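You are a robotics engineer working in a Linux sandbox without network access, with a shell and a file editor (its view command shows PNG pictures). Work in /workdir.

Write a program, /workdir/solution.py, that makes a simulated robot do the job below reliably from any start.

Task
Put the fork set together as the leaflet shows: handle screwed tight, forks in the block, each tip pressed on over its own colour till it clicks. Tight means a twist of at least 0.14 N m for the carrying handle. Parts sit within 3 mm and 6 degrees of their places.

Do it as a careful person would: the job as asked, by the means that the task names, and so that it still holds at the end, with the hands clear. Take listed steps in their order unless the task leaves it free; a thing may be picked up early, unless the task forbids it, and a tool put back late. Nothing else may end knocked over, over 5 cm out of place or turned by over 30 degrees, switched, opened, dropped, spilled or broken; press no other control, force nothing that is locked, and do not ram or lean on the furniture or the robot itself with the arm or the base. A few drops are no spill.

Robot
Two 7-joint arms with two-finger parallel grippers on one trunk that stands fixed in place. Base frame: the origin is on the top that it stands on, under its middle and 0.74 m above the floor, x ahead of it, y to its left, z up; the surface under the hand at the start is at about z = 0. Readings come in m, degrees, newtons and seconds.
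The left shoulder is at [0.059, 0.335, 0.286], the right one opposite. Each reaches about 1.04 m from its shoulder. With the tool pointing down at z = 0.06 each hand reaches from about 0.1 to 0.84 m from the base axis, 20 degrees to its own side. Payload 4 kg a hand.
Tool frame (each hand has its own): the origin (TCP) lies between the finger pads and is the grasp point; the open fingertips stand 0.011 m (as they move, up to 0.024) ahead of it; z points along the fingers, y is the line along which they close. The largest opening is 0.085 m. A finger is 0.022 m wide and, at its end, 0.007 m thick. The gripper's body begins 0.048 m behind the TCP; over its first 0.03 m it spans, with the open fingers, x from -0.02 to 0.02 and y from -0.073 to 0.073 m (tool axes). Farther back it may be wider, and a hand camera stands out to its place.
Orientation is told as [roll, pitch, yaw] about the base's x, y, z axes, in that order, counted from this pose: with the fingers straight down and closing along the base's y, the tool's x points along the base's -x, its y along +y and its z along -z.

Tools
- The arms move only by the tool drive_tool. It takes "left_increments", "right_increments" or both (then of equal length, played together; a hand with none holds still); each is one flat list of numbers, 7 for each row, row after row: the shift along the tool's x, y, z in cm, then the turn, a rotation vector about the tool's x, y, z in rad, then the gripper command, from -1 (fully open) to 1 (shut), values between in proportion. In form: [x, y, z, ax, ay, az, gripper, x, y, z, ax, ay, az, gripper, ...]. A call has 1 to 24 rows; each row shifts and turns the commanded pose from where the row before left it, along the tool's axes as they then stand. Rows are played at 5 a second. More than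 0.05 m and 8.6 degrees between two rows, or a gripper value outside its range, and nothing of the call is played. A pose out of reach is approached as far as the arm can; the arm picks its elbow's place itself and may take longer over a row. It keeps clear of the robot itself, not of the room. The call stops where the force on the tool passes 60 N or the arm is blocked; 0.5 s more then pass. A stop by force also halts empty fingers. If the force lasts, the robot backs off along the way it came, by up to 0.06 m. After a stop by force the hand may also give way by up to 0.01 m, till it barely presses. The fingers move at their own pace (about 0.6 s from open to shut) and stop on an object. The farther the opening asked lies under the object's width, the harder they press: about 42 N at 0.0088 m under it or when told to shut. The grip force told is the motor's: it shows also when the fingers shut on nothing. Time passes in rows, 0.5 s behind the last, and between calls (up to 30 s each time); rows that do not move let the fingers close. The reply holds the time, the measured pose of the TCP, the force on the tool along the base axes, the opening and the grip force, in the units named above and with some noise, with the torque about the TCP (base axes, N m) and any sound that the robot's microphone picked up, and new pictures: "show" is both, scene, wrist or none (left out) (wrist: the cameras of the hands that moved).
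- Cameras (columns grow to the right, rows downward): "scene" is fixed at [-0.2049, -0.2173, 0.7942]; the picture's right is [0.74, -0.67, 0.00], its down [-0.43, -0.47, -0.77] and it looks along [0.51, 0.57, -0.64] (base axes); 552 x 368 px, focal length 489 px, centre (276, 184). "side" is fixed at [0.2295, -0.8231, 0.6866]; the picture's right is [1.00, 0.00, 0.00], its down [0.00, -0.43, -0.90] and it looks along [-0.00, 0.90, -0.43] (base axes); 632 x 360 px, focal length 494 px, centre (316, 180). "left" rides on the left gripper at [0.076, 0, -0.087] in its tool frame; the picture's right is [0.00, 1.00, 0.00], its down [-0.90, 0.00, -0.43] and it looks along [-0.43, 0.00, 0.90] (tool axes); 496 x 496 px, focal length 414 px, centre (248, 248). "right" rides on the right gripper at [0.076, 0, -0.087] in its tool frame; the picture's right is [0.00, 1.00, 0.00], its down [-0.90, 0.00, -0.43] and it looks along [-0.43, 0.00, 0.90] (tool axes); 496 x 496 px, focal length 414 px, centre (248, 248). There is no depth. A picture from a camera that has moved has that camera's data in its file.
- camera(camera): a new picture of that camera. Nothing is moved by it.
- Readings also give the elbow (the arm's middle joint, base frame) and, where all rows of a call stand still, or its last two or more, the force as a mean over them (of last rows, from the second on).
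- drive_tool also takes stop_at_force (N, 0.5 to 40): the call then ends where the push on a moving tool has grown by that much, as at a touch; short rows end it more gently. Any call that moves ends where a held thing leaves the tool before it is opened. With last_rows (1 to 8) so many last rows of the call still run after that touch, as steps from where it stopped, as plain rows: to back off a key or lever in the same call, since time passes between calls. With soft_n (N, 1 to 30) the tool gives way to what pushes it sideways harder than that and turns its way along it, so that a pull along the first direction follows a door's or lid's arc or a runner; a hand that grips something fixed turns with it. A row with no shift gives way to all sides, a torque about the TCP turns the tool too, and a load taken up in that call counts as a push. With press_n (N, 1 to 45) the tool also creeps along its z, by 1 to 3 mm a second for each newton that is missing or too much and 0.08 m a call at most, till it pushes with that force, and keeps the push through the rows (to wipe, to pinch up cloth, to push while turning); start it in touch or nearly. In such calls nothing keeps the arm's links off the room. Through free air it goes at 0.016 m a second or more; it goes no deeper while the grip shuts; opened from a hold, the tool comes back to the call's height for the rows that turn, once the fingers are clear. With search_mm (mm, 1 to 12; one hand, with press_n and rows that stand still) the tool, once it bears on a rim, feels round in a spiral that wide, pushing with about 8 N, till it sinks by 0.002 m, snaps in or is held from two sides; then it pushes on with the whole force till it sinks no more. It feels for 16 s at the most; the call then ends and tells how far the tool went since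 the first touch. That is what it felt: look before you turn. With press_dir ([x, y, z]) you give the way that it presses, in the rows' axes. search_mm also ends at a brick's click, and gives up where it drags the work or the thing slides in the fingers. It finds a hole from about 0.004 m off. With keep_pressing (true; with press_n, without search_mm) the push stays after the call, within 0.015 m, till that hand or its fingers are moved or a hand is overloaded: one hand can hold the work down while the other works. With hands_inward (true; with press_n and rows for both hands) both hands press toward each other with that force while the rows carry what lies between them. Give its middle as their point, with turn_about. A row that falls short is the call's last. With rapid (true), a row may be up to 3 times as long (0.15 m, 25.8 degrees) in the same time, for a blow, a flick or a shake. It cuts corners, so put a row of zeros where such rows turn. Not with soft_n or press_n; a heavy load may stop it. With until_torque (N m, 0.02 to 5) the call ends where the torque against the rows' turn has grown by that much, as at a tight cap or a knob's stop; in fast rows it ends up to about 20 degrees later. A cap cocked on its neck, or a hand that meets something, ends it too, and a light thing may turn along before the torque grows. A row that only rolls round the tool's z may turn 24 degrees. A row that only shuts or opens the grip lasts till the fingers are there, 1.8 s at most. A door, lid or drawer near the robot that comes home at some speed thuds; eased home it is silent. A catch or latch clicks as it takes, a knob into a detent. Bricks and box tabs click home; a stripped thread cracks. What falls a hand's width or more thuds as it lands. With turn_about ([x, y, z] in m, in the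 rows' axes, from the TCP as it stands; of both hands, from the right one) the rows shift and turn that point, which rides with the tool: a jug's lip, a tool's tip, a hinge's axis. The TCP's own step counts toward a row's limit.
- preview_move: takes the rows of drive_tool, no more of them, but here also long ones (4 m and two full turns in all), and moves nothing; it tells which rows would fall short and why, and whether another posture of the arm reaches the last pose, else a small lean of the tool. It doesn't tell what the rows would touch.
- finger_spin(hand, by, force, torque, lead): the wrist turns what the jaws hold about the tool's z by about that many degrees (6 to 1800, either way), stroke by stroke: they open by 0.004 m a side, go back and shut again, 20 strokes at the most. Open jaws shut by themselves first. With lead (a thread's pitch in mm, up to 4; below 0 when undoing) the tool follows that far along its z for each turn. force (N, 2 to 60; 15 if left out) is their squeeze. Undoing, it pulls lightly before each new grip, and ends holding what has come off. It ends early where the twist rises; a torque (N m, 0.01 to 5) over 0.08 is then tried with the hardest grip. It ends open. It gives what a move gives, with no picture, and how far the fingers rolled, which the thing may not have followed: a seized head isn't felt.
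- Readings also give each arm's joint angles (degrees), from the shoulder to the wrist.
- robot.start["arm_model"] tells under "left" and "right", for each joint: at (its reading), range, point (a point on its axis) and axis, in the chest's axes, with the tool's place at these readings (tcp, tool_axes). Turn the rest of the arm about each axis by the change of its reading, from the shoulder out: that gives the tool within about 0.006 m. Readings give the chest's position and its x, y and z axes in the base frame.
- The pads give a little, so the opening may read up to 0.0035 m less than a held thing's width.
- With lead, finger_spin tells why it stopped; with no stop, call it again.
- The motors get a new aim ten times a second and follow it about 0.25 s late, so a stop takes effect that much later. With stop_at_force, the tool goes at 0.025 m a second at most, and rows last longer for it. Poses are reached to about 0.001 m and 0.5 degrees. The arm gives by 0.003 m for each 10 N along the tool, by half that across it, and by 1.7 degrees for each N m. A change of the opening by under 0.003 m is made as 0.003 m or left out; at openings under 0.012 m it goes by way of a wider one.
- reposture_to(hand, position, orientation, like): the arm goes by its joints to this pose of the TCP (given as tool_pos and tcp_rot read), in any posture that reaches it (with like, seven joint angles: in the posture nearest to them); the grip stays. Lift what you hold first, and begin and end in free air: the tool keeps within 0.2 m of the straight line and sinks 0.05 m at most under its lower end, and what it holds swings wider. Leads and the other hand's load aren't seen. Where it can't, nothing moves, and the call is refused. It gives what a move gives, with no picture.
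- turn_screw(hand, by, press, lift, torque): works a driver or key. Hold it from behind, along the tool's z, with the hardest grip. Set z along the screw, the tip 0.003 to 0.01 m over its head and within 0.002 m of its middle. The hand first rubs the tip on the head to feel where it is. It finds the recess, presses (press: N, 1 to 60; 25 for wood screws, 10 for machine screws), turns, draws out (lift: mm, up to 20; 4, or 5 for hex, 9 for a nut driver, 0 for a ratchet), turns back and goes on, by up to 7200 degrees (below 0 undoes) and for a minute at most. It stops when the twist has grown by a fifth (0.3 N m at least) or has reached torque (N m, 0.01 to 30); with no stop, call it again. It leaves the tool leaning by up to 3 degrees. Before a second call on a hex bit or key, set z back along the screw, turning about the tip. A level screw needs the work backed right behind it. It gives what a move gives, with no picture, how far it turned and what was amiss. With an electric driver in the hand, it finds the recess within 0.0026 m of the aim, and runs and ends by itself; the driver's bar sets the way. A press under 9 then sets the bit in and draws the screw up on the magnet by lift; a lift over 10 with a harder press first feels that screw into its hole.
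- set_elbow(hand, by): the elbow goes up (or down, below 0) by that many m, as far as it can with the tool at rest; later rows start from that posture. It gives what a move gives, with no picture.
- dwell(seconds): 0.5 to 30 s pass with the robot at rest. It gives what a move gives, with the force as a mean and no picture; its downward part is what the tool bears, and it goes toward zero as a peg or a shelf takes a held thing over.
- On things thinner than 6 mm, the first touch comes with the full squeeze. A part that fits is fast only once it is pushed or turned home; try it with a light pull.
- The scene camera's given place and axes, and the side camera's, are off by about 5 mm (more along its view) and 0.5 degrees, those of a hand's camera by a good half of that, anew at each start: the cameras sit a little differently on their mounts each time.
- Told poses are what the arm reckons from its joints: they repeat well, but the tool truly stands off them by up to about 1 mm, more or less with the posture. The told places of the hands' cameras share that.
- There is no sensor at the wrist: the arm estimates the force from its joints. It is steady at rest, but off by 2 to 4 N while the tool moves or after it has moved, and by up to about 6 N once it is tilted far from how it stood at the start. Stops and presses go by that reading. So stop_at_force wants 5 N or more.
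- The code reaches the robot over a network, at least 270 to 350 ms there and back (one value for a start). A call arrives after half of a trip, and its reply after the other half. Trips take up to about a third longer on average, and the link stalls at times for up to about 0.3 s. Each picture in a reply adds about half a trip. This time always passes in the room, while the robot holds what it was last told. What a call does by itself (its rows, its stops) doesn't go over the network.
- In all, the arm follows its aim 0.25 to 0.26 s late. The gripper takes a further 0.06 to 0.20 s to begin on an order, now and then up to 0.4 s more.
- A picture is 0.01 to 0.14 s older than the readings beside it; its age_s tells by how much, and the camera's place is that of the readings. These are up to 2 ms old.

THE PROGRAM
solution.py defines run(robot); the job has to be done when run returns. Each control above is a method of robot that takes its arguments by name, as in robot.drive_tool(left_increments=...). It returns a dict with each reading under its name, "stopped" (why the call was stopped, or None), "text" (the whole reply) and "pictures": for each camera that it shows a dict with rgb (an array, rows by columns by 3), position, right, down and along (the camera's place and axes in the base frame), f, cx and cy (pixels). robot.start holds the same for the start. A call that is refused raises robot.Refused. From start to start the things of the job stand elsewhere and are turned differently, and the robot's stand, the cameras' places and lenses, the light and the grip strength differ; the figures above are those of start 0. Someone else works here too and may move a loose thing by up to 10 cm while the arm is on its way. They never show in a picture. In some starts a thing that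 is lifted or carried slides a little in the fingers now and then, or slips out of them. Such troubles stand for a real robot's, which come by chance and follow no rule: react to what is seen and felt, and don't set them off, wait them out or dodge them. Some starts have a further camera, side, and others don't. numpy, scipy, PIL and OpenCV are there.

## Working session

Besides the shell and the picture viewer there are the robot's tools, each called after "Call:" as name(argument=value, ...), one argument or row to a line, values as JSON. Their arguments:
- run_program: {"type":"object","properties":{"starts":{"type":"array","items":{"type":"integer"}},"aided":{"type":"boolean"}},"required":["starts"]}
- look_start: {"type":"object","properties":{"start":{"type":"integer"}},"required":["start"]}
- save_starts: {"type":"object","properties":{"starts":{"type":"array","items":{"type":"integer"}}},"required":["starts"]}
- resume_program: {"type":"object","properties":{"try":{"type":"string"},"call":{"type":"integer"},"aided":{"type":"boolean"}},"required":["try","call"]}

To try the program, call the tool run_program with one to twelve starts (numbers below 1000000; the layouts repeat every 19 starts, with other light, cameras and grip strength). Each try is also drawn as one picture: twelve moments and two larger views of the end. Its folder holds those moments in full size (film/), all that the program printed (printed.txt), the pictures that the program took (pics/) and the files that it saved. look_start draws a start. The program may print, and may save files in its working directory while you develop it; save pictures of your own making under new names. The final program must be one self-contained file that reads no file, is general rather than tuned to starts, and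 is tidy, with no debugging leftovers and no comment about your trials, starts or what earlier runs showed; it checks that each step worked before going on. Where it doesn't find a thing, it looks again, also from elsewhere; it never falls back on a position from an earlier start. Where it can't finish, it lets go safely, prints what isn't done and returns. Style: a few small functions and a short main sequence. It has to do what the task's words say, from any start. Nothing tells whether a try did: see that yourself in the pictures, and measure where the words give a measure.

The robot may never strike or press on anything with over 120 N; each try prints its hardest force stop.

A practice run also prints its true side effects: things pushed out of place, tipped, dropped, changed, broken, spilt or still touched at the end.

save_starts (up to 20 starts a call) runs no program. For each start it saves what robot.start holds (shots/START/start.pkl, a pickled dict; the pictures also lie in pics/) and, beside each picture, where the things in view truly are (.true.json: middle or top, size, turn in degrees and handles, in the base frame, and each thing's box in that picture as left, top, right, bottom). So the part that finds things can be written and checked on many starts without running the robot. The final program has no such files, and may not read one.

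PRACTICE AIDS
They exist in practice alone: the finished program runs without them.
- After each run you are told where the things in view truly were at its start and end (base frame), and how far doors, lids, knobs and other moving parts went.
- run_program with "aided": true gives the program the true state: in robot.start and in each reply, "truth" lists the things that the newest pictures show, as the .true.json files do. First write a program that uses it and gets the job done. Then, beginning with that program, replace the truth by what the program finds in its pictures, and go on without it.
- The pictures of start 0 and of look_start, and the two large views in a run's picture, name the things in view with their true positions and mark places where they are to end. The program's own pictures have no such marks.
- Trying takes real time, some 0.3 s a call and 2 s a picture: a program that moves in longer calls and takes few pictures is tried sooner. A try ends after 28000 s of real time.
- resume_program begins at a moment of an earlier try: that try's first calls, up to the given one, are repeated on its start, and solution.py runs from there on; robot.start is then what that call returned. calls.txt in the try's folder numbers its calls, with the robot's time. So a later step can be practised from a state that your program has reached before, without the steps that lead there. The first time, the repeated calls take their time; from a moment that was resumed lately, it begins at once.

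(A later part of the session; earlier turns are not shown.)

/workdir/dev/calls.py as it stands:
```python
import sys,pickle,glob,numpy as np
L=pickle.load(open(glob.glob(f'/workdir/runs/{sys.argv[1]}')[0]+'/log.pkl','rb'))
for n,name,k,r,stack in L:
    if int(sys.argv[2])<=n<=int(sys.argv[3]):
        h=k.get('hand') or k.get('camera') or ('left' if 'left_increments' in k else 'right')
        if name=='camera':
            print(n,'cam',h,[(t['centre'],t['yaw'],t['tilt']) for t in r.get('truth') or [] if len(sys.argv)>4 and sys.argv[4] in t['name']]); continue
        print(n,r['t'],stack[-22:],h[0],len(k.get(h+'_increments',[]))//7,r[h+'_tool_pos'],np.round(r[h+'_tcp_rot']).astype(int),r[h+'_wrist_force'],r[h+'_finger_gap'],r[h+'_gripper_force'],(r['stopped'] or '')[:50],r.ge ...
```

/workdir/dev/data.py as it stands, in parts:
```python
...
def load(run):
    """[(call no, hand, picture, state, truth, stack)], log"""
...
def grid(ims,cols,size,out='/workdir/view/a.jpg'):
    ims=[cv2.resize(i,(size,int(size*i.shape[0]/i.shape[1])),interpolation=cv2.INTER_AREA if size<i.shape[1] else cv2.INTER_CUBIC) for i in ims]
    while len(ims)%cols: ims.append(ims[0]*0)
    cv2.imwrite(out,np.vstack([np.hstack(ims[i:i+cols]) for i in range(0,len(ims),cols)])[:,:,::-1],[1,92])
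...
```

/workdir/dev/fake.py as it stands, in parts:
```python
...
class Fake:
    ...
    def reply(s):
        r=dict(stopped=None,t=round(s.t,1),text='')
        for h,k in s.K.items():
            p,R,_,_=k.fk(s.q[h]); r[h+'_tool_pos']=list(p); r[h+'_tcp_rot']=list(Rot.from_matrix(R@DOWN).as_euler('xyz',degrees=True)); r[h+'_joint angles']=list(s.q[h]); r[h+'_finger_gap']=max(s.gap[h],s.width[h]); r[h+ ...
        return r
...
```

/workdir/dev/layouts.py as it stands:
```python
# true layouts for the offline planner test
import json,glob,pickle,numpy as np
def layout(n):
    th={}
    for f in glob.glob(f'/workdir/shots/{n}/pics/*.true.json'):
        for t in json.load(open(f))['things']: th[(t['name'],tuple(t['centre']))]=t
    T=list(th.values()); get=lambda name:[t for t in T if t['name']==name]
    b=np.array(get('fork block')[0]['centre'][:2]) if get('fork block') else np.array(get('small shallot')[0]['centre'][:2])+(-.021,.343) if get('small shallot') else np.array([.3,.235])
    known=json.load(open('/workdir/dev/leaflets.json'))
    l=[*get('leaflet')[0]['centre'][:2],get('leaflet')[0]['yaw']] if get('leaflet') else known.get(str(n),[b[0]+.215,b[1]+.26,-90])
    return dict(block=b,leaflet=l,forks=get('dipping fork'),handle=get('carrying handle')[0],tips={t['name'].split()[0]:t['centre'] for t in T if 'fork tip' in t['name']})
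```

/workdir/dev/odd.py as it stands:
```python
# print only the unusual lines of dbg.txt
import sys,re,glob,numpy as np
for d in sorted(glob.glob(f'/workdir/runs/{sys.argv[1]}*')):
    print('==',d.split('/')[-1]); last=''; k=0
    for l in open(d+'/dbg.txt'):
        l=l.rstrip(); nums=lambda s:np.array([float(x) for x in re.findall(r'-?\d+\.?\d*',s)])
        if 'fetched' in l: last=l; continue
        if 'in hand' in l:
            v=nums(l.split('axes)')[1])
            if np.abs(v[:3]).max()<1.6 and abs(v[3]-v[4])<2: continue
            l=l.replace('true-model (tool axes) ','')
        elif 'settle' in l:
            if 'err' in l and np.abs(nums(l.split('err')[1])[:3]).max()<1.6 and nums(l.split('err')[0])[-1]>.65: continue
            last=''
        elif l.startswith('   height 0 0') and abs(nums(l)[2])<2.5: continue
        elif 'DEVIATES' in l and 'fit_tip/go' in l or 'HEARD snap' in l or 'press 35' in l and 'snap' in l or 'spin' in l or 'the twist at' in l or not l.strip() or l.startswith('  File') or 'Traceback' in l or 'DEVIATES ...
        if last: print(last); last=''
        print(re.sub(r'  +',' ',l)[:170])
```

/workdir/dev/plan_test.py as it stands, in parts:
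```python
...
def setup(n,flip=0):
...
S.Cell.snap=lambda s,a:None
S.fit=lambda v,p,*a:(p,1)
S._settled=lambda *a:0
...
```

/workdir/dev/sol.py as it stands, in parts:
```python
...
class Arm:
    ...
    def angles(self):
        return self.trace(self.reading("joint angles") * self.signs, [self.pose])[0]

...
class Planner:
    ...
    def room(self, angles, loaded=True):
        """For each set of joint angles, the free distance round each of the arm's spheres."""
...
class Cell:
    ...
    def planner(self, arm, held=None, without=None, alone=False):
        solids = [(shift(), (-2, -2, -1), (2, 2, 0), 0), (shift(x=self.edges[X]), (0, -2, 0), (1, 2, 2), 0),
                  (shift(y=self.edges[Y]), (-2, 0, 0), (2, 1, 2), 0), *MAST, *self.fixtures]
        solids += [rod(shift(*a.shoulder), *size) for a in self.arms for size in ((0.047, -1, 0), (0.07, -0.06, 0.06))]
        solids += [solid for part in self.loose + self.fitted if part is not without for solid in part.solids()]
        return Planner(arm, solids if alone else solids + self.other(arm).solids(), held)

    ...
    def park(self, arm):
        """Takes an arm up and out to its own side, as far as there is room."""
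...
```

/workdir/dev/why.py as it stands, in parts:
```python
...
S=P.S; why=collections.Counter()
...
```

```bash
cd /workdir && cat runs/014*/dbg.txt | cut -c1-330
```

```text
  [50] DEVIATES fit_fork/fetch/travel/follow elbow 6 tcp 3.2 [37. 58. 21. 55. -4. 67. 51.] [38. 58. 18. 55. -2. 67. 50.]
[52 t=104] settle fork [0.3856 0.1918 0.03  ] 1.46 ('err', array([-1.4, -0.2,  0. ]), -93.0, 90)
[57 t=112] fetched fork right lean 80 roll -10 gap 0.0131 31.2
    [59 t=113] in hand: true-model (tool axes) [ 0.9 -0.7 -0.2] tilt 90 90 gap 0.0131
    [62 t=120] in hand: true-model (tool axes) [ 0.8 -0.3  0. ] tilt 0 0 gap 0.0131
   height 0 0 -0.7 [ 1.8 -1.7  3.1]
[69 t=137] settle yellow tip [0.1714 0.0311 0.009 ] 1.75 ('err', array([-0.6, -0.9,  0. ]), -81.0, 0)
[73 t=144] fetched yellow tip right lean 15 roll 0 gap 0.0167 31.2
off 0 0 6 [-0.5 -0.5  0.9] -> [-3.8  2.1  0.9] [ 1.  -0.5 -0. ] dt 17.5 [-4.3 11.4  6. ] {}
  [78] DEVIATES go/follow elbow 3 tcp 11.0 [ 46.  23.  13.  83. -20.  71.  84.] [ 46.  24.  12.  84. -21.  71.  84.]
    [81 t=172] in hand: true-model (tool axes) [0.3 0.1 0.7] tilt 4 1 gap 0.0167
  [86 t=185.6]  STOP stopped in row 3 (right hand): it sank and bears again, or is held from two sides; the commanded pose is now the measured one HEARD None
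off 4 0 6 [ 3.8 -0.9  7.8] -> [-0.2  1.9  0.9] [ 0.9  0.3 -0.1] dt 7.1 [ 0.1  0.4 -0.1] {}
    [89 t=188] in hand: true-model (tool axes) [0.9 0.3 0.1] tilt 1 1 gap 0.0167
  [92 t=204.3]  STOP stopped in row 3 (right hand): it sank and bears again, or is held from two sides; the commanded pose is now the measured one HEARD None
off 0 -4 6 [-0.5 -4.4  7.5] -> [ 3.1 -0.5  0.8] [0.3 1.  0.3] dt 12.7 [ 1.4 -0.4  3.2] {}
    [95 t=207] in hand: true-model (tool axes) [-0.  -0.4 -0.7] tilt 7 1 gap 0.0167
  [98 t=225.1]  STOP stopped in row 3 (right hand): it sank and bears again, or is held from two sides; the commanded pose is now the measured one HEARD None
off -6 1 8 [-6.4  0.4  8. ] -> [0.1 1.1 0.3] [0.7 1.5 0.2] dt 14.8 [0.4 0.3 0.2] {}
    [101 t=228] in hand: true-model (tool axes) [ 0.5 -0.3 -1.6] tilt 13 2 gap 0.0167
  [105 t=237.2]  STOP stopped in row 3 (right hand): it sank and bears again, or is held from two sides; the commanded pose is now the measured one HEARD None
off 8 0 10 [ 6.5  0.1 19.2] -> [ 2.3  0.  -0.1] [ 0.6 -0.1  0.2] dt 5.1 [0.8 0.  1.4] {}
    [108 t=240] in hand: true-model (tool axes) [ 1.5 -0.1 -1.1] tilt 2 1 gap 0.0167
[119 t=264] settle handle [ 0.2033 -0.0957  0.016 ] 1.72 ('err', array([0.3, 0.3, 0. ]), -175.0, 90)
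[123 t=271] fetched handle left lean -80 roll 0 gap 0.0095 30.8
off 0 0 6 [ 0.3  0.  -0.4] -> [ 0.4  0.5 -0.7] [ 1.7 -0.1  0.2] dt 17.4 [ 3.8 -1.5  7.2] {}
  [128] DEVIATES go/follow elbow 3 tcp 4.6 [-83.  49.  -5. 107.  84.  86.  25.] [-83.  49.  -5. 107.  83.  86.  24.]
    [131 t=302] in hand: true-model (tool axes) [-0.7 -0.2 -0. ] tilt 1 0 gap 0.0095
  [136 t=313.6]  STOP stopped in row 3 (left hand): it sank and bears again, or is held from two sides; the commanded pose is now the measured one HEARD None
off 2.5 0 6 [ 2.3 -0.3  7.4] -> [ 0.3 -0.3 -0.6] [ 0.1 -0.5  0. ] dt 5.1 [ 1.2 -0.3  2.1] {}
    [139 t=316] in hand: true-model (tool axes) [-0.4  0.  -0.4] tilt 1 0 gap 0.0095
  [142 t=324.4]  STOP stopped in row 3 (left hand): it sank and bears again, or is held from two sides; the commanded pose is now the measured one HEARD None
off 0 -3 6 [ 0.3 -2.9  7.7] -> [-0.7 -0.3 -0.3] [-0.3 -0.5 -0. ] dt 4.8 [ 0.1  1.1 -0.4] {}
    [145 t=327] in hand: true-model (tool axes) [-0.   0.3  0.1] tilt 1 1 gap 0.0095
off -4 1 6 [-3.7  0.5  6.7] -> [-1.5 -0.7 -0.1] [-1.2  0.  -0.2] dt 18.2 [ 3.3 -1.3  7.1] {}
  [149] DEVIATES go/follow elbow 2 tcp 4.2 [-83.  49.  -5. 103.  81.  88.  27.] [-83.  50.  -5. 103.  81.  88.  27.]
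    [152 t=352] in hand: true-model (tool axes) [-0.1 -0.3 -0.3] tilt 1 0 gap 0.0095
  [155 t=372.5]  STOP stopped in row 3 (left hand): it sank and bears again, or is held from two sides; the commanded pose is now the measured one HEARD None
off 6 0 8 [ 5.8 -0.   8.4] -> [-2.2 -0.2 -0.2] [ 0.2 -0.4  0. ] dt 16.6 [1.3 0.5 2.4] {}
    [158 t=375] in hand: true-model (tool axes) [ 0.1 -0.2  0.3] tilt 1 0 gap 0.0095
  [161 t=379.7] jaws STOP None HEARD thud
  [162 t=381.3] follow STOP None HEARD thud
cpu 10 calls 163 pics 27
[46 t=96] settle fork [0.3283 0.18   0.03  ] 1.17 ('err', array([1.3, 1. , 0. ]), -71.0, 90)
[52 t=106] fetched fork left lean 70 roll 0 gap 0.0132 38.1
    [54 t=107] in hand: true-model (tool axes) [-1.5  1.1  0.4] tilt 90 90 gap 0.0132
    [58 t=115] in hand: true-model (tool axes) [-1.6 -0.5  0.8] tilt 1 0 gap 0.0132
   height 0 0 3.6 [ 1.4 -0.1  1.1]
[65 t=134] settle yellow tip [ 0.5297 -0.1162  0.009 ] 1.62 ('err', array([0.7, 0.8, 0. ]), -167.0, 0)
[69 t=142] fetched yellow tip left lean 0 roll 0 gap 0.0168 37.8
off 0 0 6 [-0.1  0.6  1.9] -> [0.3 1.8 1.7] [0.1 0.1 0.3] dt 17.5 [-1.8  0.9  8.2] {}
  [73] DEVIATES go/follow elbow 2 tcp 3.8 [ -39.   23.   -4.   82.    1.   75. -102.] [ -39.   23.   -4.   83.    1.   75. -102.]
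    [76 t=168] in hand: true-model (tool axes) [-1.6 -0.1 -1.2] tilt 0 0 gap 0.0168
  [79 t=188.2]  STOP stopped in row 3 (left hand): it sank and bears again, or is held from two sides; the commanded pose is now the measured one HEARD None
off 4 0 6 [4.6 0.4 8.2] -> [12.  -0.4  0.1] [-0.3  0.1 -0.1] dt 16.0 [-3.9 -1.   0.6] {}
    [82 t=191] in hand: true-model (tool axes) [-2.   0.5 -1.3] tilt 3 0 gap 0.0168
off 0 -4 6 [-0.2 -3.6  1.7] -> [-1.2  5.3  1.8] [0.7 0.1 0. ] dt 17.5 [-9.3  9.1  8.4] {}
  [86] DEVIATES go/follow elbow 2 tcp 5.7 [ -39.   23.   -3.   81.    1.   76. -102.] [ -39.   24.   -3.   81.    1.   75. -102.]
    [89 t=216] in hand: true-model (tool axes) [-2.3 -0.2 -1.2] tilt 2 1 gap 0.0168
  [92 t=232.3]  STOP stopped in row 3 (left hand): it sank and bears again, or is held from two sides; the commanded pose is now the measured one HEARD None
off -6 1 8 [-6.1  1.3  8.2] -> [-4.1 -1.7  1.5] [-0.5 -0.2  0. ] dt 12.8 [-0.8  0.6  0.3] {}
    [95 t=235] in hand: true-model (tool axes) [-1.7 -0.1 -1.5] tilt 2 1 gap 0.0168
  [98 t=259.3]  STOP stopped in row 3 (left hand): it sank and bears again, or is held from two sides; the commanded pose is now the measured one HEARD None
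off 8 0 10 [8.7 1.2 0. ] -> [ 18.4   0.3 -74.3] [ 0.   0.9 -0.3] dt 20.4 [-0.9 -0.2  2.3] {}
    [102 t=263] in hand: true-model (tool axes) [-1.4  0.1 -1.7] tilt 9 1 gap 0.0168
[109 t=276] settle handle [ 0.2694 -0.075   0.016 ] 1.35 ('err', array([0.4, 2. , 0. ]), -121.0, 90)
[113 t=283] fetched handle left lean -80 roll 0 gap 0.0097 37.5
  [118 t=303.1]  STOP stopped in row 3 (left hand): it sank and bears again, or is held from two sides; the commanded pose is now the measured one HEARD None
off 0 0 6 [-0.6 -0.7  8.9] -> [-1.1 -0.5  0.7] [-0.3 -0.5 -0. ] dt 7.1 [ 4.9 -2.4 -2.5] {}
    [122 t=307] in hand: true-model (tool axes) [-1.5  0.9 -1. ] tilt 1 0 gap 0.0097
  [125 t=317.7]  STOP stopped in row 3 (left hand): it sank and bears again, or is held from two sides; the commanded pose is now the measured one HEARD None
off 2.5 0 6 [ 2.7 -0.4  9. ] -> [-1.4 -0.5  0.7] [-0.3 -0.7  0.2] dt 7.2 [ 0.7  1.4 -0.7] {}
    [128 t=320] in hand: true-model (tool axes) [-1.3  0.9 -0.3] tilt 1 1 gap 0.0097
  [131 t=329.1]  STOP stopped in row 3 (left hand): it sank and bears again, or is held from two sides; the commanded pose is now the measured one HEARD None
off 0 -3 6 [-0.2 -2.8  9.2] -> [-2.8 -1.   1. ] [ 0.1 -0.5  0.3] dt 5.3 [ 1.1 -0.9  1.2] {}
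    [134 t=332] in hand: true-model (tool axes) [-1.   0.4 -0.2] tilt 1 1 gap 0.0097
off -4 1 6 [-3.7  0.4  7.7] -> [-3.4 -1.3  1.3] [-0.1 -0.7  0.3] dt 18.1 [ 7.1 -5.2  2.9] {}
  [138] DEVIATES go/follow elbow 1 tcp 3.6 [-79.  50. -10. 104.  84.  91.  25.] [-79.  50. -10. 104.  83.  91.  26.]
    [141 t=357] in hand: true-model (tool axes) [-0.9  0.8 -0.4] tilt 1 1 gap 0.0097
off 6 0 8 [6.1 0.5 9.4] -> [-0.2  3.1  8.9] [ 0.3 -0.4 -0.4] dt 17.5 [ 0.5 -3.4  6.3] {}
  [145] DEVIATES go/follow elbow 3 tcp 5.2 [-79.  48. -10. 106.  84.  90.  25.] [-79.  49. -10. 106.  84.  90.  25.]
    [148 t=382] in hand: true-model (tool axes) [-1.1  0.8 -0.9] tilt 1 1 gap 0.0097
cpu 10 calls 154 pics 27
```

```bash
cd /workdir && python dev/odd.py 012 | cut -c1-190 | grep -v "No picture\|height" | head -120
```

```text
== 012_start100
[48 t=98] settle handle [ 0.2034 -0.0963 0.016 ] 0.63 ('err', array([ 0.4, -0.3, 0. ]), -175.0, 90)
[93 t=307] fetched fork right lean -80 roll 10 gap 0.0131 30.6
 [99 t=317] in hand: [-0.3 0.4 4.3] tilt 3 0 gap 0.0128
 [105 t=324] in hand: [-0.7 -0.2 4.5] tilt 3 0 gap 0.0128
 [114 t=335] in hand: [-0.4 -0.1 4.1] tilt 3 0 gap 0.0128
[258 t=639] settle red tip [ 0.292 -0.0166 0.009 ] 0.63 ('err', array([0. , 0.4, 0. ]), 105.0, 0)
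[420 t=906] fetched purple tip left lean -15 roll 0 gap 0.0167 30.6
cpu 43 calls 444 pics 56
== 012_start101
[165 t=459] settle fork [0.2902 0.2946 0.03 ] 0.73 ('err', array([-2.8, 0.6, 0. ]), -106.0, 90)
[173 t=471] fetched fork left lean 70 roll 0 gap 0.0132 38.0
 [175 t=472] in hand: [ 2.8 -0.1 -0.8] tilt 90 90 gap 0.0132
 [183 t=488] in hand: [ 2.6 0.1 -0.6] tilt 0 0 gap 0.0132
[193 t=514] settle fork [0.3013 0.3337 0.03 ] 0.78 ('err', array([-2.7, 0.7, 0. ]), -106.0, 90)
[201 t=526] fetched fork left lean 70 roll 0 gap 0.0132 37.5
 [203 t=527] in hand: [ 1.9 -0.6 -1.3] tilt 90 90 gap 0.0132
 [207 t=537] in hand: [ 2.3 -0.2 -0.9] tilt 0 0 gap 0.0132
[217 t=565] settle fork [0.3127 0.3734 0.03 ] 0.78 ('err', array([-2.3, 0.4, 0. ]), -106.0, 90)
[225 t=577] fetched fork left lean 60 roll 0 gap 0.0132 38.5
 [227 t=578] in hand: [ 2. 0.1 -0.9] tilt 90 90 gap 0.0132
 [231 t=588] in hand: [ 3. 0.3 -1.1] tilt 0 0 gap 0.0132
[342 t=779] fetched blue tip left lean 0 roll 0 gap 0.0168 37.5
TROUBLE the white tip is not in the hand
[476 t=1018] fetched purple tip right lean -15 roll 0 gap 0.0168 38.0
cpu 46 calls 507 pics 67
== 012_start102
[73 t=158] settle handle [0.2856 0.3104 0.016 ] 0.71 ('err', array([-0.4, -1.6, 0. ]), 66.0, 90)
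[133 t=394] settle fork [0.2543 0.6234 0.03 ] 0.66 ('err', array([-3.7, 0.4, 0. ]), -104.0, 90)
[141 t=406] fetched fork left lean 60 roll 0 gap 0.0132 42.0
 [143 t=407] in hand: [ 3.9 -0.9 -1.4] tilt 90 90 gap 0.0132
 [148 t=420] in hand: [ 2.7 0.4 -2.2] tilt 0 0 gap 0.0132
[159 t=446] settle fork [0.2646 0.663 0.03 ] 0.72 ('err', array([-3.4, 0. , 0. ]), -104.0, 90)
[167 t=458] fetched fork left lean 60 roll 0 gap 0.0132 42.0
 [169 t=459] in hand: [ 3.1 -1.1 -1.6] tilt 91 90 gap 0.0132
 [174 t=469] in hand: [ 2.6 -0.4 -2. ] tilt 0 0 gap 0.0132
[185 t=495] settle fork [0.2744 0.702 0.03 ] 0.76 ('err', array([-2.6, -0. , 0. ]), -104.0, 90)
[193 t=507] fetched fork left lean 60 roll 0 gap 0.0132 41.5
 [195 t=508] in hand: [ 3. -0.7 -1.7] tilt 90 90 gap 0.0132
 [199 t=520] in hand: [ 3.6 0.2 -1.5] tilt 0 0 gap 0.0132
[271 t=668] fetched red tip left lean 0 roll 0 gap 0.0167 41.7
 [276 t=676] in hand: [-2. -0.6 -0.2] tilt 1 0 gap 0.0167
[433 t=946] fetched white tip right lean 30 roll 0 gap 0.0167 41.7
 [436 t=952.6] attempt/fit_tip/set_down/travel/follow STOP stopped in row 19 (right hand): the held thing left the tool; the commanded pose is now the measured one HEARD 
TROUBLE the white tip slipped out of the hand
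[511 t=1101] settle white tip [0.4963 0.0038 0.009 ] 0.17 ('err', array([ 113.3, -251.2, -150. ]), -110.0, 180)
TROUBLE the white tip has moved
TROUBLE no loose white tip is in sight
 globals().get('_scenario', _run)(_Proxy(robot))
 ~~~~~~~~~~~~~~~~~~~~~~~~~~~~~~~~^^^^^^^^^^^^^^^
 attempt(fit_tip, cell, hole)
 ~~~~~~~^^^^^^^^^^^^^^^^^^^^^
 raise RuntimeError("gave up")
RuntimeError: gave up
cpu 49 calls 637 pics 107
== 012_start103
[161 t=464] fetched fork left lean 70 roll 0 gap 0.0132 43.9
 [163 t=465] in hand: [ 2. 0.4 -0.8] tilt 90 90 gap 0.0132
 [167 t=474] in hand: [ 1.7 0.9 -0.5] tilt 0 0 gap 0.0132
[451 t=1040] fetched purple tip right lean -15 roll 0 gap 0.0168 43.4
cpu 36 calls 478 pics 64
== 012_start104
[54 t=112] settle handle [0.2701 0.085 0.016 ] 0.61 ('err', array([1.1, 1. , 0. ]), -125.0, 90)
[62 t=124] fetched handle left lean 70 roll 0 gap 0.0096 37.4
 [69 t=137] in hand: [1.8 0.1 0.1] tilt 0 0 gap 0.0096
[121 t=370] settle fork [0.381 0.2292 0.03 ] 0.74 ('err', array([-2. , 1.2, 0. ]), -94.0, 90)
[129 t=383] fetched fork left lean 70 roll 0 gap 0.0133 37.7
 [131 t=384] in hand: [ 1.7 0.5 -0.8] tilt 90 90 gap 0.0133
 [136 t=396] in hand: [ 1.6 -0.1 -0.4] tilt 0 0 gap 0.0133
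[201 t=547] settle fork [0.3924 0.3532 0.03 ] 0.68 ('err', array([1.4, 2.2, 0. ]), -94.0, 90)
TROUBLE the fork is not in the hand
[306 t=767] fetched red tip left lean 15 roll 0 gap 0.0166 38.1
 [311 t=775] in hand: [0. 0.5 0.1] tilt 4 0 gap 0.0166
[452 t=1018] settle purple tip [0.1841 0.2009 0.009 ] 0.63 ('err', array([0.1, 0.9, 0. ]), 173.0, 0)
[460 t=1030] fetched purple tip right lean 0 roll 0 gap 0.0166 38.0
cpu 44 calls 491 pics 61
== 012_start105
[45 t=99] settle handle [ 0.5203 -0.5661 0.016 ] 0.19 ('err', array([ 251.3, -272.1, 0. ]), -77.0, 90)
TROUBLE the handle has moved
[83 t=168] fetched handle right lean -80 roll -20 gap 0.0096 37.6
[113 t=346] settle fork [0.3456 0.154 0.03 ] 0.72 ('err', array([-2.4, 0. , 0. ]), -92.0, 90)
[121 t=357] fetched fork left lean 70 roll 10 gap 0.0131 38.3
 [123 t=358] in hand: [ 2.3 0.3 -1.1] tilt 90 90 gap 0.0131
[139 t=396] settle fork [0.3474 0.1957 0.03 ] 0.77 ('err', array([-1.6, 0.7, 0. ]), -92.0, 90)
[147 t=407] fetched fork left lean 70 roll 0 gap 0.0131 38.2
 [154 t=419] in hand: [ 2. -0.4 -0.3] tilt 0 0 gap 0.0131
[165 t=448] settle fork [0.3463 0.2368 0.03 ] 0.69 ('err', array([-4.7, 0.8, 0. ]), -92.0, 90)
[173 t=459] fetched fork left lean 60 roll 0 gap 0.0131 37.7
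 [175 t=460] in hand: [ 3.9 0.5 -2.4] tilt 90 90 gap 0.0131
 [180 t=471] in hand: [ 3.4 -0. -2.4] tilt 0 0 gap 0.0131
[191 t=498] settle fork [0.3502 0.279 0.03 ] 0.72 ('err', array([-1.8, 1. , 0. ]), -92.0, 90)
[199 t=510] fetched fork left lean 70 roll 0 gap 0.0131 37.6
 [201 t=511] in hand: [ 1.9 0.1 -0.6] tilt 90 90 gap 0.0131
 [206 t=522] in hand: [ 1.6 0.6 -0.7] tilt 0 0 gap 0.0131
[217 t=550] settle fork [0.3515 0.3197 0.03 ] 0.72 ('err', array([-2.5, -0.3, 0. ]), -92.0, 90)
[224 t=560] fetched fork left lean 70 roll 0 gap 0.0131 38.1
 [226 t=561] in hand: [ 2.7 0.7 -0.5] tilt 90 90 gap 0.0131
[243 t=605] settle fork [0.3523 0.362 0.03 ] 0.73 ('err', array([-2.7, 0. , 0. ]), -91.0, 90)
[251 t=617] fetched fork left lean 60 roll 0 gap 0.0131 37.5
 [253 t=618] in hand: [ 2. -0.2 -1.1] tilt 90 90 gap 0.0131
 [257 t=628] in hand: [ 2.1 0.2 -1.8] tilt 0 0 gap 0.0131
[278 t=671] fetched red tip left lean -15 roll 0 gap 0.0168 37.8
TROUBLE the yellow tip is not in the hand
 the right arm has no free way
[377 t=845] fetched green tip left lean 0 roll 0 gap 0.0168 37.7
 [380 t=848.9] attempt/fit_tip/set_down/travel/follow STOP stopped in row 7 (left hand): the held thing left the tool; the commanded pose is now the measured one HEARD th
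TROUBLE the green tip slipped out of the hand
[408 t=908] settle green tip [ 0.3833 -0.3443 0.009 ] 0.45 ('err', array([2.3, 0.7, 1. ]), 136.0, 90)
TROUBLE the green tip has moved
[433 t=955] settle green tip [ 0.3833 -0.3444 0.009 ] 0.45 ('err', array([2.3, 0.6, 1. ]), 136.0, 90)
TROUBLE the green tip has moved
 globals().get('_scenario', _run)(_Proxy(robot))
 ~~~~~~~~~~~~~~~~~~~~~~~~~~~~~~~~^^^^^^^^^^^^^^^
 attempt(fit_tip, cell, hole)
 ~~~~~~~^^^^^^^^^^^^^^^^^^^^^
 raise RuntimeError("gave up")
RuntimeError: gave up
cpu 53 calls 460 pics 77
== 012_start106
[206 t=539] settle fork [0.3229 0.6077 0.03 ] 0.77 ('err', array([-2.1, -0.3, 0. ]), -83.0, 90)
```

```bash
cd /workdir && grep -n -A22 "slipped out" runs/012_start102/dbg.txt | cut -c1-150; python dev/calls.py 012_start102 433 450; grep -B3 -A3 "no free way" runs/012_start105/dbg.txt | cut -c1-150 | head -30; cat dev/why.py; grep -h REFUSED runs/*/dbg.txt | cut -c1-300
```

```text
75:TROUBLE the white tip slipped out of the hand
76-No picture of x = 0.22, y = 0.32: the right arm has no free way
77-No picture of x = 0.43, y = 0.32: the right arm has no free way
78-No picture of x = 0.43, y = 0.59: the right arm has no free way
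79-No picture of x = 0.22, y = 0.59: the right arm has no free way
80-No picture of x = 0.22, y = 0.05: the right arm has no free way
81-No picture of x = 0.43, y = 0.05: the right arm has no free way
82-No picture of x = 0.22, y = 0.32: the right arm has no free way
83-[511 t=1101] settle white tip [0.4963 0.0038 0.009 ] 0.17 ('err', array([ 113.3, -251.2, -150. ]), -110.0, 180)
84-TROUBLE the white tip has moved
85-No picture of x = 0.22, y = 0.32: the right arm has no free way
86-No picture of x = 0.43, y = 0.32: the right arm has no free way
87-TROUBLE no loose white tip is in sight
88-  [606] DEVIATES attempt/scan/look/travel/follow elbow 16 tcp 2.1 [-14. -44.  -3. 124.   4.  80. -17.] [-17. -43.  -2. 124.   6.  80. -20.]
89-Traceback (most recent call last):
90-  File "solution.py", line 1092, in run
91-    globals().get('_scenario', _run)(_Proxy(robot))
92-    ~~~~~~~~~~~~~~~~~~~~~~~~~~~~~~~~^^^^^^^^^^^^^^^
93-  File "solution.py", line 1019, in run
94-    attempt(fit_tip, cell, hole)
95-    ~~~~~~~^^^^^^^^^^^^^^^^^^^^^
96-  File "solution.py", line 1008, in attempt
97-    raise RuntimeError("gave up")
433 946.3 it_tip/fetch/go/follow r 2 [0.1597, 0.3384, 0.0648] [  0  30 -33] [1.2, 1.2, 2.4] 0.0167 41.7  
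434 947.4 /fit_tip/set_down/snap r 1 [0.1597, 0.3384, 0.0648] [  0  30 -33] [1.2, 1.2, 2.4] 0.0167 41.6  
435 cam right []
436 952.6 set_down/travel/follow r 22 [0.4016, 0.2394, 0.3187] [  1  30 -78] [0.7, 2.7, 1.1] 0.0 33.5 stopped in row 19 (right hand): the held thing lef thud
437 954.3 ook/park/travel/follow r 2 [0.4016, 0.2394, 0.3184] [  2  30 -78] [0.7, 3.1, 0.9] 0.03 0.1  
438 959.3 /park/travel/reposture r 0 [0.2832, -0.5526, 0.3954] [   0    0 -180] [0.7, 0.9, 3.4] 0.03 0.0  
439 960.6 ook/park/travel/follow r 2 [0.2834, -0.553, 0.3962] [  0   0 180] [1.0, 0.8, 3.8] 0.03 0.0  
440 965.2 can/look/travel/follow l 16 [0.18, 0.3184, 0.3537] [   0   20 -180] [0.3, 1.6, -0.5] 0.0848 0.1  
441 966.4 attempt/scan/look/snap l 1 [0.1801, 0.3184, 0.3538] [   0   20 -180] [0.2, 1.6, -0.5] 0.0848 0.2  
442 cam left []
443 970.2 can/look/travel/follow l 12 [0.4583, 0.3738, 0.3516] [   7    7 -163] [0.4, 1.5, -0.7] 0.0848 0.0  
444 971.2 attempt/scan/look/snap l 1 [0.4582, 0.3734, 0.352] [   7    7 -163] [0.6, 1.4, -0.8] 0.0848 0.1  
445 cam left []
446 974.5 can/look/travel/follow l 9 [0.4039, 0.5617, 0.3547] [   0   21 -135] [0.1, 1.2, 0.1] 0.0848 0.1  
447 975.5 attempt/scan/look/snap l 1 [0.404, 0.5616, 0.3545] [   0   21 -135] [0.2, 1.2, 0.0] 0.0848 0.0  
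448 cam left []
449 978.7 can/look/travel/follow l 9 [0.2105, 0.5515, 0.3551] [   0   20 -105] [0.1, 2.3, 0.5] 0.0848 0.0  
450 979.7 attempt/scan/look/snap l 1 [0.2104, 0.5515, 0.3551] [   0   20 -105] [0.1, 2.3, 0.5] 0.0848 0.1  
  [295] DEVIATES attempt/fit_tip/go/follow elbow 11 tcp 20.1 [-43.  18.   7.  86.  -2.  76.  54.] [-42.  20.   6.  88.  -2.  74.  54.]
[300 t=707] settle yellow tip [ 0.2203 -0.0475  0.009 ] 1.0 ('err', array([0.3, 0.5, 0. ]), -9.0, 0)
TROUBLE the yellow tip is not in the hand
   the right arm has no free way
[334 t=772] settle yellow tip [ 0.1804 -0.0961  0.009 ] 0.75 ('err', array([0.4, 0.9, 0. ]), -2.0, 0)
[342 t=783] fetched yellow tip right lean -15 roll 0 gap 0.0168 37.9
    [344 t=784] in hand: true-model (tool axes) [-0.3 -0.2  0.4] tilt 0 0 gap 0.0168
import sys; sys.path[:0]=['/workdir/dev']
import plan_test as P, numpy as np, collections
S=P.S; why=collections.Counter()
def is_free(self, way, margin=0.0, loaded=True):
    f=sys._getframe(1); who=f.f_code.co_name if f.f_code.co_name!='passes' else 'p%d'%f.f_back.f_lineno
    bad=(way < self.lowest)|(way > self.highest)
    if bad.any(): j=bad[bad.any(1)][0].argmax(); why[who,'q%d%s'%(j+1,'-' if (way[:,j]<self.lowest[j]).any() else '+')]+=1; return False
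    if old_free(self,way,margin,loaded): return True
    room = self.room(np.vstack([way, (way[1:] + way[:-1]) / 2]), loaded)
    d=room-(np.minimum(margin, room[0]) - 0.001); k=int(d.min(0).argmin())
    why[who,'limb%d'%k if k<15 else 'hand' if k<15+len(self.hand) else 'load']+=1
    return False
old_free=S.Planner.is_free; S.Planner.is_free=is_free
old=S.Planner.choose
def choose(s,p,c):
    why.clear()
    try: return old(s,p,c)
    except S.Trouble:
        ok=np.isfinite(s.costs(p)); print('  ',sys._getframe(2).f_code.co_name,s.arm.name,s.start,'static',ok.sum(),'reach',np.isfinite(s.strain(p)).sum(),s.arm.solve(p[ok.argmax(),0]),why.most_common(4)); raise
S.Planner.choose=choose
for a in sys.argv[1:]: P.test(int(a)%19,180*(int(a)//19))
```

```bash
cd /workdir && python dev/calls.py 012_start102 460 475; cat > dev/stuck.py <<'E'
import sys,pickle,glob; sys.path[:0]=['/workdir/dev']
a=sys.argv[1:]; sys.argv=sys.argv[:1]
import why as W, numpy as np
P=W.P; S=P.S
run,n=a[0],int(a[1]); L=pickle.load(open(f'runs/{run}/log.pkl','rb'))
r,c=P.setup(int(run.split('start')[1])%19); st=[l[3] for l in L if l[0]<=n and 'left_tool_pos' in l[3]][-1]
for h in r.q: r.q[h]=np.array(st[h+'_joint angles'],float)
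c.state=r.reply(); arm=c.arms[a[2]=='r']; pl=c.planner(arm)
print(arm.angles, (pl.room(arm.angles[None])[0][:15]*1e3), pl.room(arm.angles[None])[0][15:].min())
for k in range(3):
    try: c.park(arm); print('parked',arm.angles); break
    except S.Trouble as e: print(e)
E

```

```text
460 995.0 ook/park/travel/follow l 2 [0.3916, 0.0587, 0.354] [  0  20 165] [-0.2, 1.5, -1.5] 0.0848 0.1  
461 1000.5 /park/travel/reposture l 0 [0.2758, 0.5527, 0.3957] [  0   0 -90] [0.6, 1.9, -0.6] 0.0848 0.0  
462 1001.8 ook/park/travel/follow l 2 [0.2751, 0.5532, 0.3957] [  0   0 -90] [0.6, 1.2, -0.7] 0.0848 0.1  
463 1005.2 can/look/travel/follow r 13 [0.4064, -0.2618, 0.3585] [   0   16 -120] [-0.1, 0.4, 1.2] 0.03 0.1  
464 1006.3 attempt/scan/look/snap r 1 [0.4064, -0.2615, 0.3585] [   0   16 -120] [-0.1, 0.5, 1.2] 0.03 0.0  
465 cam right []
466 1008.2 can/look/travel/follow r 2 [0.4064, -0.2616, 0.3585] [   0   16 -120] [0.0, 0.5, 1.2] 0.03 0.0  
467 1010.8 /look/travel/reposture r 0 [0.4157, -0.282, 0.4559] [   6    1 -134] [0.8, -1.1, 0.5] 0.03 0.1  
468 1013.1 /look/travel/reposture r 0 [0.24, -0.2125, 0.4495] [  8  -5 -88] [1.6, -1.9, 0.9] 0.03 0.1  
469 1015.5 /look/travel/reposture r 0 [0.1252, -0.2282, 0.383] [  -3   14 -118] [1.2, 3.3, 2.8] 0.03 0.0  
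470 1017.5 /look/travel/reposture r 0 [0.147, -0.2543, 0.3579] [   0   16 -135] [-2.9, 1.4, 3.1] 0.03 0.0  
471 1019.0 can/look/travel/follow r 3 [0.1879, -0.2545, 0.358] [   0   16 -135] [-2.3, 1.4, 1.8] 0.03 0.1  
472 1020.0 attempt/scan/look/snap r 1 [0.1877, -0.2546, 0.358] [   0   16 -135] [-2.4, 1.5, 1.8] 0.03 0.0  
473 cam right []
474 1028.0 can/look/travel/follow r 2 [0.1877, -0.2546, 0.358] [   0   16 -135] [-2.4, 1.3, 1.7] 0.03 0.0  
475 1030.8 /look/travel/reposture r 0 [0.3827, -0.2211, 0.3574] [   0   16 -180] [-0.2, -0.7, 3.0] 0.03 0.0  
```

```bash
cd /workdir && sed -i 's/^S.fit=lambda v,p,\*a:(p,1)/S.fit=lambda v,p,*a:p\nS.likeness=S.agreement=lambda *a:1/' dev/plan_test.py && python dev/stuck.py 012_start102 472 r; python dev/stuck.py 012_start102 464 r; python - <<'E'
import pickle
s=pickle.load(open('/workdir/shots/0/start.pkl','rb')); print(s['arm_model']['right']['range'])
E
```

```text
[ 41. -36.  -6. 120.  -1.  80.  -8.] [ 40. 108. 114. 121. 102.  70.  63.  86. 118. 142. 149. 152. 118.  90.  74.] 0.05439980375564567
parked [-35.  -1. -10.  91.  -0.  90.   0.]
[-14.  -2.  13. 101.  15.  73. -64.] [ 67.  65.  56.  38. 117. 178. 240. 301. 302. 308. 285. 266. 249. 244. 255.] 0.19346641739057036
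parked [-36.  -1.  -9.  91.  -0.  90. -45.]
[[-175.0, 175.0], [-126.0, 126.0], [-175.0, 175.0], [2.0, 145.0], [-175.0, 175.0], [-117.0, 117.0], [-175.0, 175.0]]
```

```bash
cd /workdir && python - <<'E'
import json,glob,collections,numpy as np
for n in (0,7,12):
    T={}
    for f in glob.glob(f'shots/{n}/pics/*.true.json'):
        j=json.load(open(f)); j=j if isinstance(j,list) else j.get('things',j)
        for t in j: T[t['name'],tuple(t.get('centre') or t.get('top'))]=t
    b=[k[1] for k in T if k[0]=='fork block'][0]; print(n,b)
    for k,t in T.items():
        if 'tip' not in k[0] and 'dipping' not in k[0] and (n==0 or 'chunk' not in k[0]): print('  ',k[0],np.round(np.array(k[1])-(b[0],b[1],0),3),t.get('size'),t.get('yaw'))
E
```

```text
0 (0.35, 0.285, 0.081)
   carrying handle [ 0.    -0.234  0.016] [0.032, 0.032, 0.11] 113.0
   bouillon cube [ 0.081 -0.343  0.02 ] [0.015, 0.015, 0.015] -108.0
   fork block [0.    0.    0.081] [0.32, 0.104, 0.162] -90.0
   small shallot [ 0.021 -0.343  0.02 ] [0.024, 0.016, 0.016] -115.0Traceback (most recent call last):
  File "<stdin>", line 7, in <module>
IndexError: list index out of range
```

View /workdir/start0/pics/000_side.png

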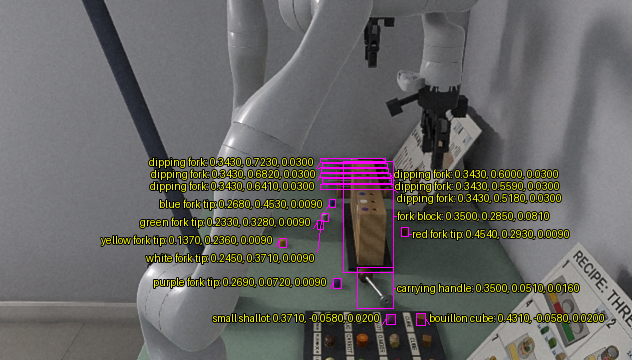

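```bash
cd /workdir && python - <<'E'
import pickle,glob,numpy as np
for run in ('010_start0','012_start106'):
    L=pickle.load(open(f'runs/{run}/log.pkl','rb')); T={}
    for l in L:
        for t in l[3].get('truth') or []: T.setdefault(t['name'],t)
    b=T['fork block']['centre']; print(run,b)
    for k,t in T.items():
        if 'tip' not in k and 'dipping' not in k: print('  ',k,np.round(np.array(t.get('centre') or t.get('top'))-(b[0],b[1],0),3),t.get('size'),t.get('yaw'))
E
python - <<'E'
import sys; sys.path[:0]=['/workdir/dev']
from data import *
D,L=load('012_start106'); ims=[d[2]['rgb'] for d in D if d[5].startswith('attempt/scan')][:8]
grid(ims,4,400)
E
```

```text
010_start0 [0.35, 0.285, 0.081]
   carrying handle [ 0.    -0.234  0.016] [0.032, 0.032, 0.11] 113.0
   bouillon cube [ 0.081 -0.343  0.02 ] [0.015, 0.015, 0.015] -108.0
   fork block [0.    0.    0.081] [0.32, 0.104, 0.162] -90.0
   small shallot [ 0.021 -0.343  0.02 ] [0.024, 0.016, 0.016] -115.0
   leaflet [0.235 0.285 0.133] [0.42, 0.193, 0.265] -90.0
   notched rest [0.012 0.336 0.016] [0.252, 0.16, 0.031] -90.0
   spring onion chunk [-0.099 -0.343  0.02 ] [0.022, 0.016, 0.015] -69.0
   small peeled clove [-0.039 -0.343  0.02 ] [0.024, 0.017, 0.015] -93.0
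   mushroom cap [-0.099 -0.403  0.02 ] [0.021, 0.021, 0.016] -78.0
   marble holder [-0.039 -0.675  0.015] [0.284, 0.12, 0.03] -90.0
   recipe leaflet [ 0.235 -0.655  0.133] [0.42, 0.193, 0.265] -90.0
   red cherry pepper [ 0.021 -0.463  0.021] [0.022, 0.018, 0.017] -67.0
   lemongrass chunk [-0.099 -0.463  0.019] [0.022, 0.016, 0.015] -80.0
   lime chunk [-0.039 -0.463  0.021] [0.018, 0.018, 0.017] -82.0
   yellow infuser basket [-0.022 -0.88   0.028] [0.058, 0.058, 0.055] -90.0
012_start106 [0.35, 0.235, 0.081]
   carrying handle [-0.033 -0.244  0.016] [0.032, 0.032, 0.11] 67.0
   notched rest [0.001 0.314 0.016] [0.252, 0.16, 0.031] -83.0
   leaflet [0.228 0.281 0.133] [0.42, 0.193, 0.265] -92.0
   fork block [0.    0.    0.081] [0.32, 0.104, 0.162] -90.0
   recipe leaflet [ 0.235 -0.655  0.133] [0.42, 0.193, 0.265] -90.0
   marble holder [-0.039 -0.675  0.015] [0.284, 0.12, 0.03] -90.0
   spring onion chunk [-0.099 -0.343  0.02 ] [0.022, 0.016, 0.015] -69.0
   small peeled clove [-0.039 -0.343  0.02 ] [0.024, 0.017, 0.015] -93.0
   small shallot [ 0.021 -0.343  0.02 ] [0.024, 0.016, 0.016] -115.0
   bouillon cube [ 0.081 -0.343  0.02 ] [0.015, 0.015, 0.015] -108.0
   red cherry pepper [ 0.021 -0.463  0.021] [0.022, 0.018, 0.017] -67.0
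   lemongrass chunk [-0.099 -0.463  0.019] [0.022, 0.016, 0.015] -80.0
   lime chunk [-0.039 -0.463  0.021] [0.018, 0.018, 0.017] -82.0
   mushroom cap [-0.099 -0.403  0.02 ] [0.021, 0.021, 0.016] -78.0
   yellow infuser basket [-0.022 -0.88   0.028] [0.058, 0.058, 0.055] -90.0
   green infuser basket [-0.114 -0.88   0.028] [0.058, 0.058, 0.055] -90.0
   ginger chunk [ 0.021 -0.403  0.02 ] [0.022, 0.018, 0.015] -95.0
```

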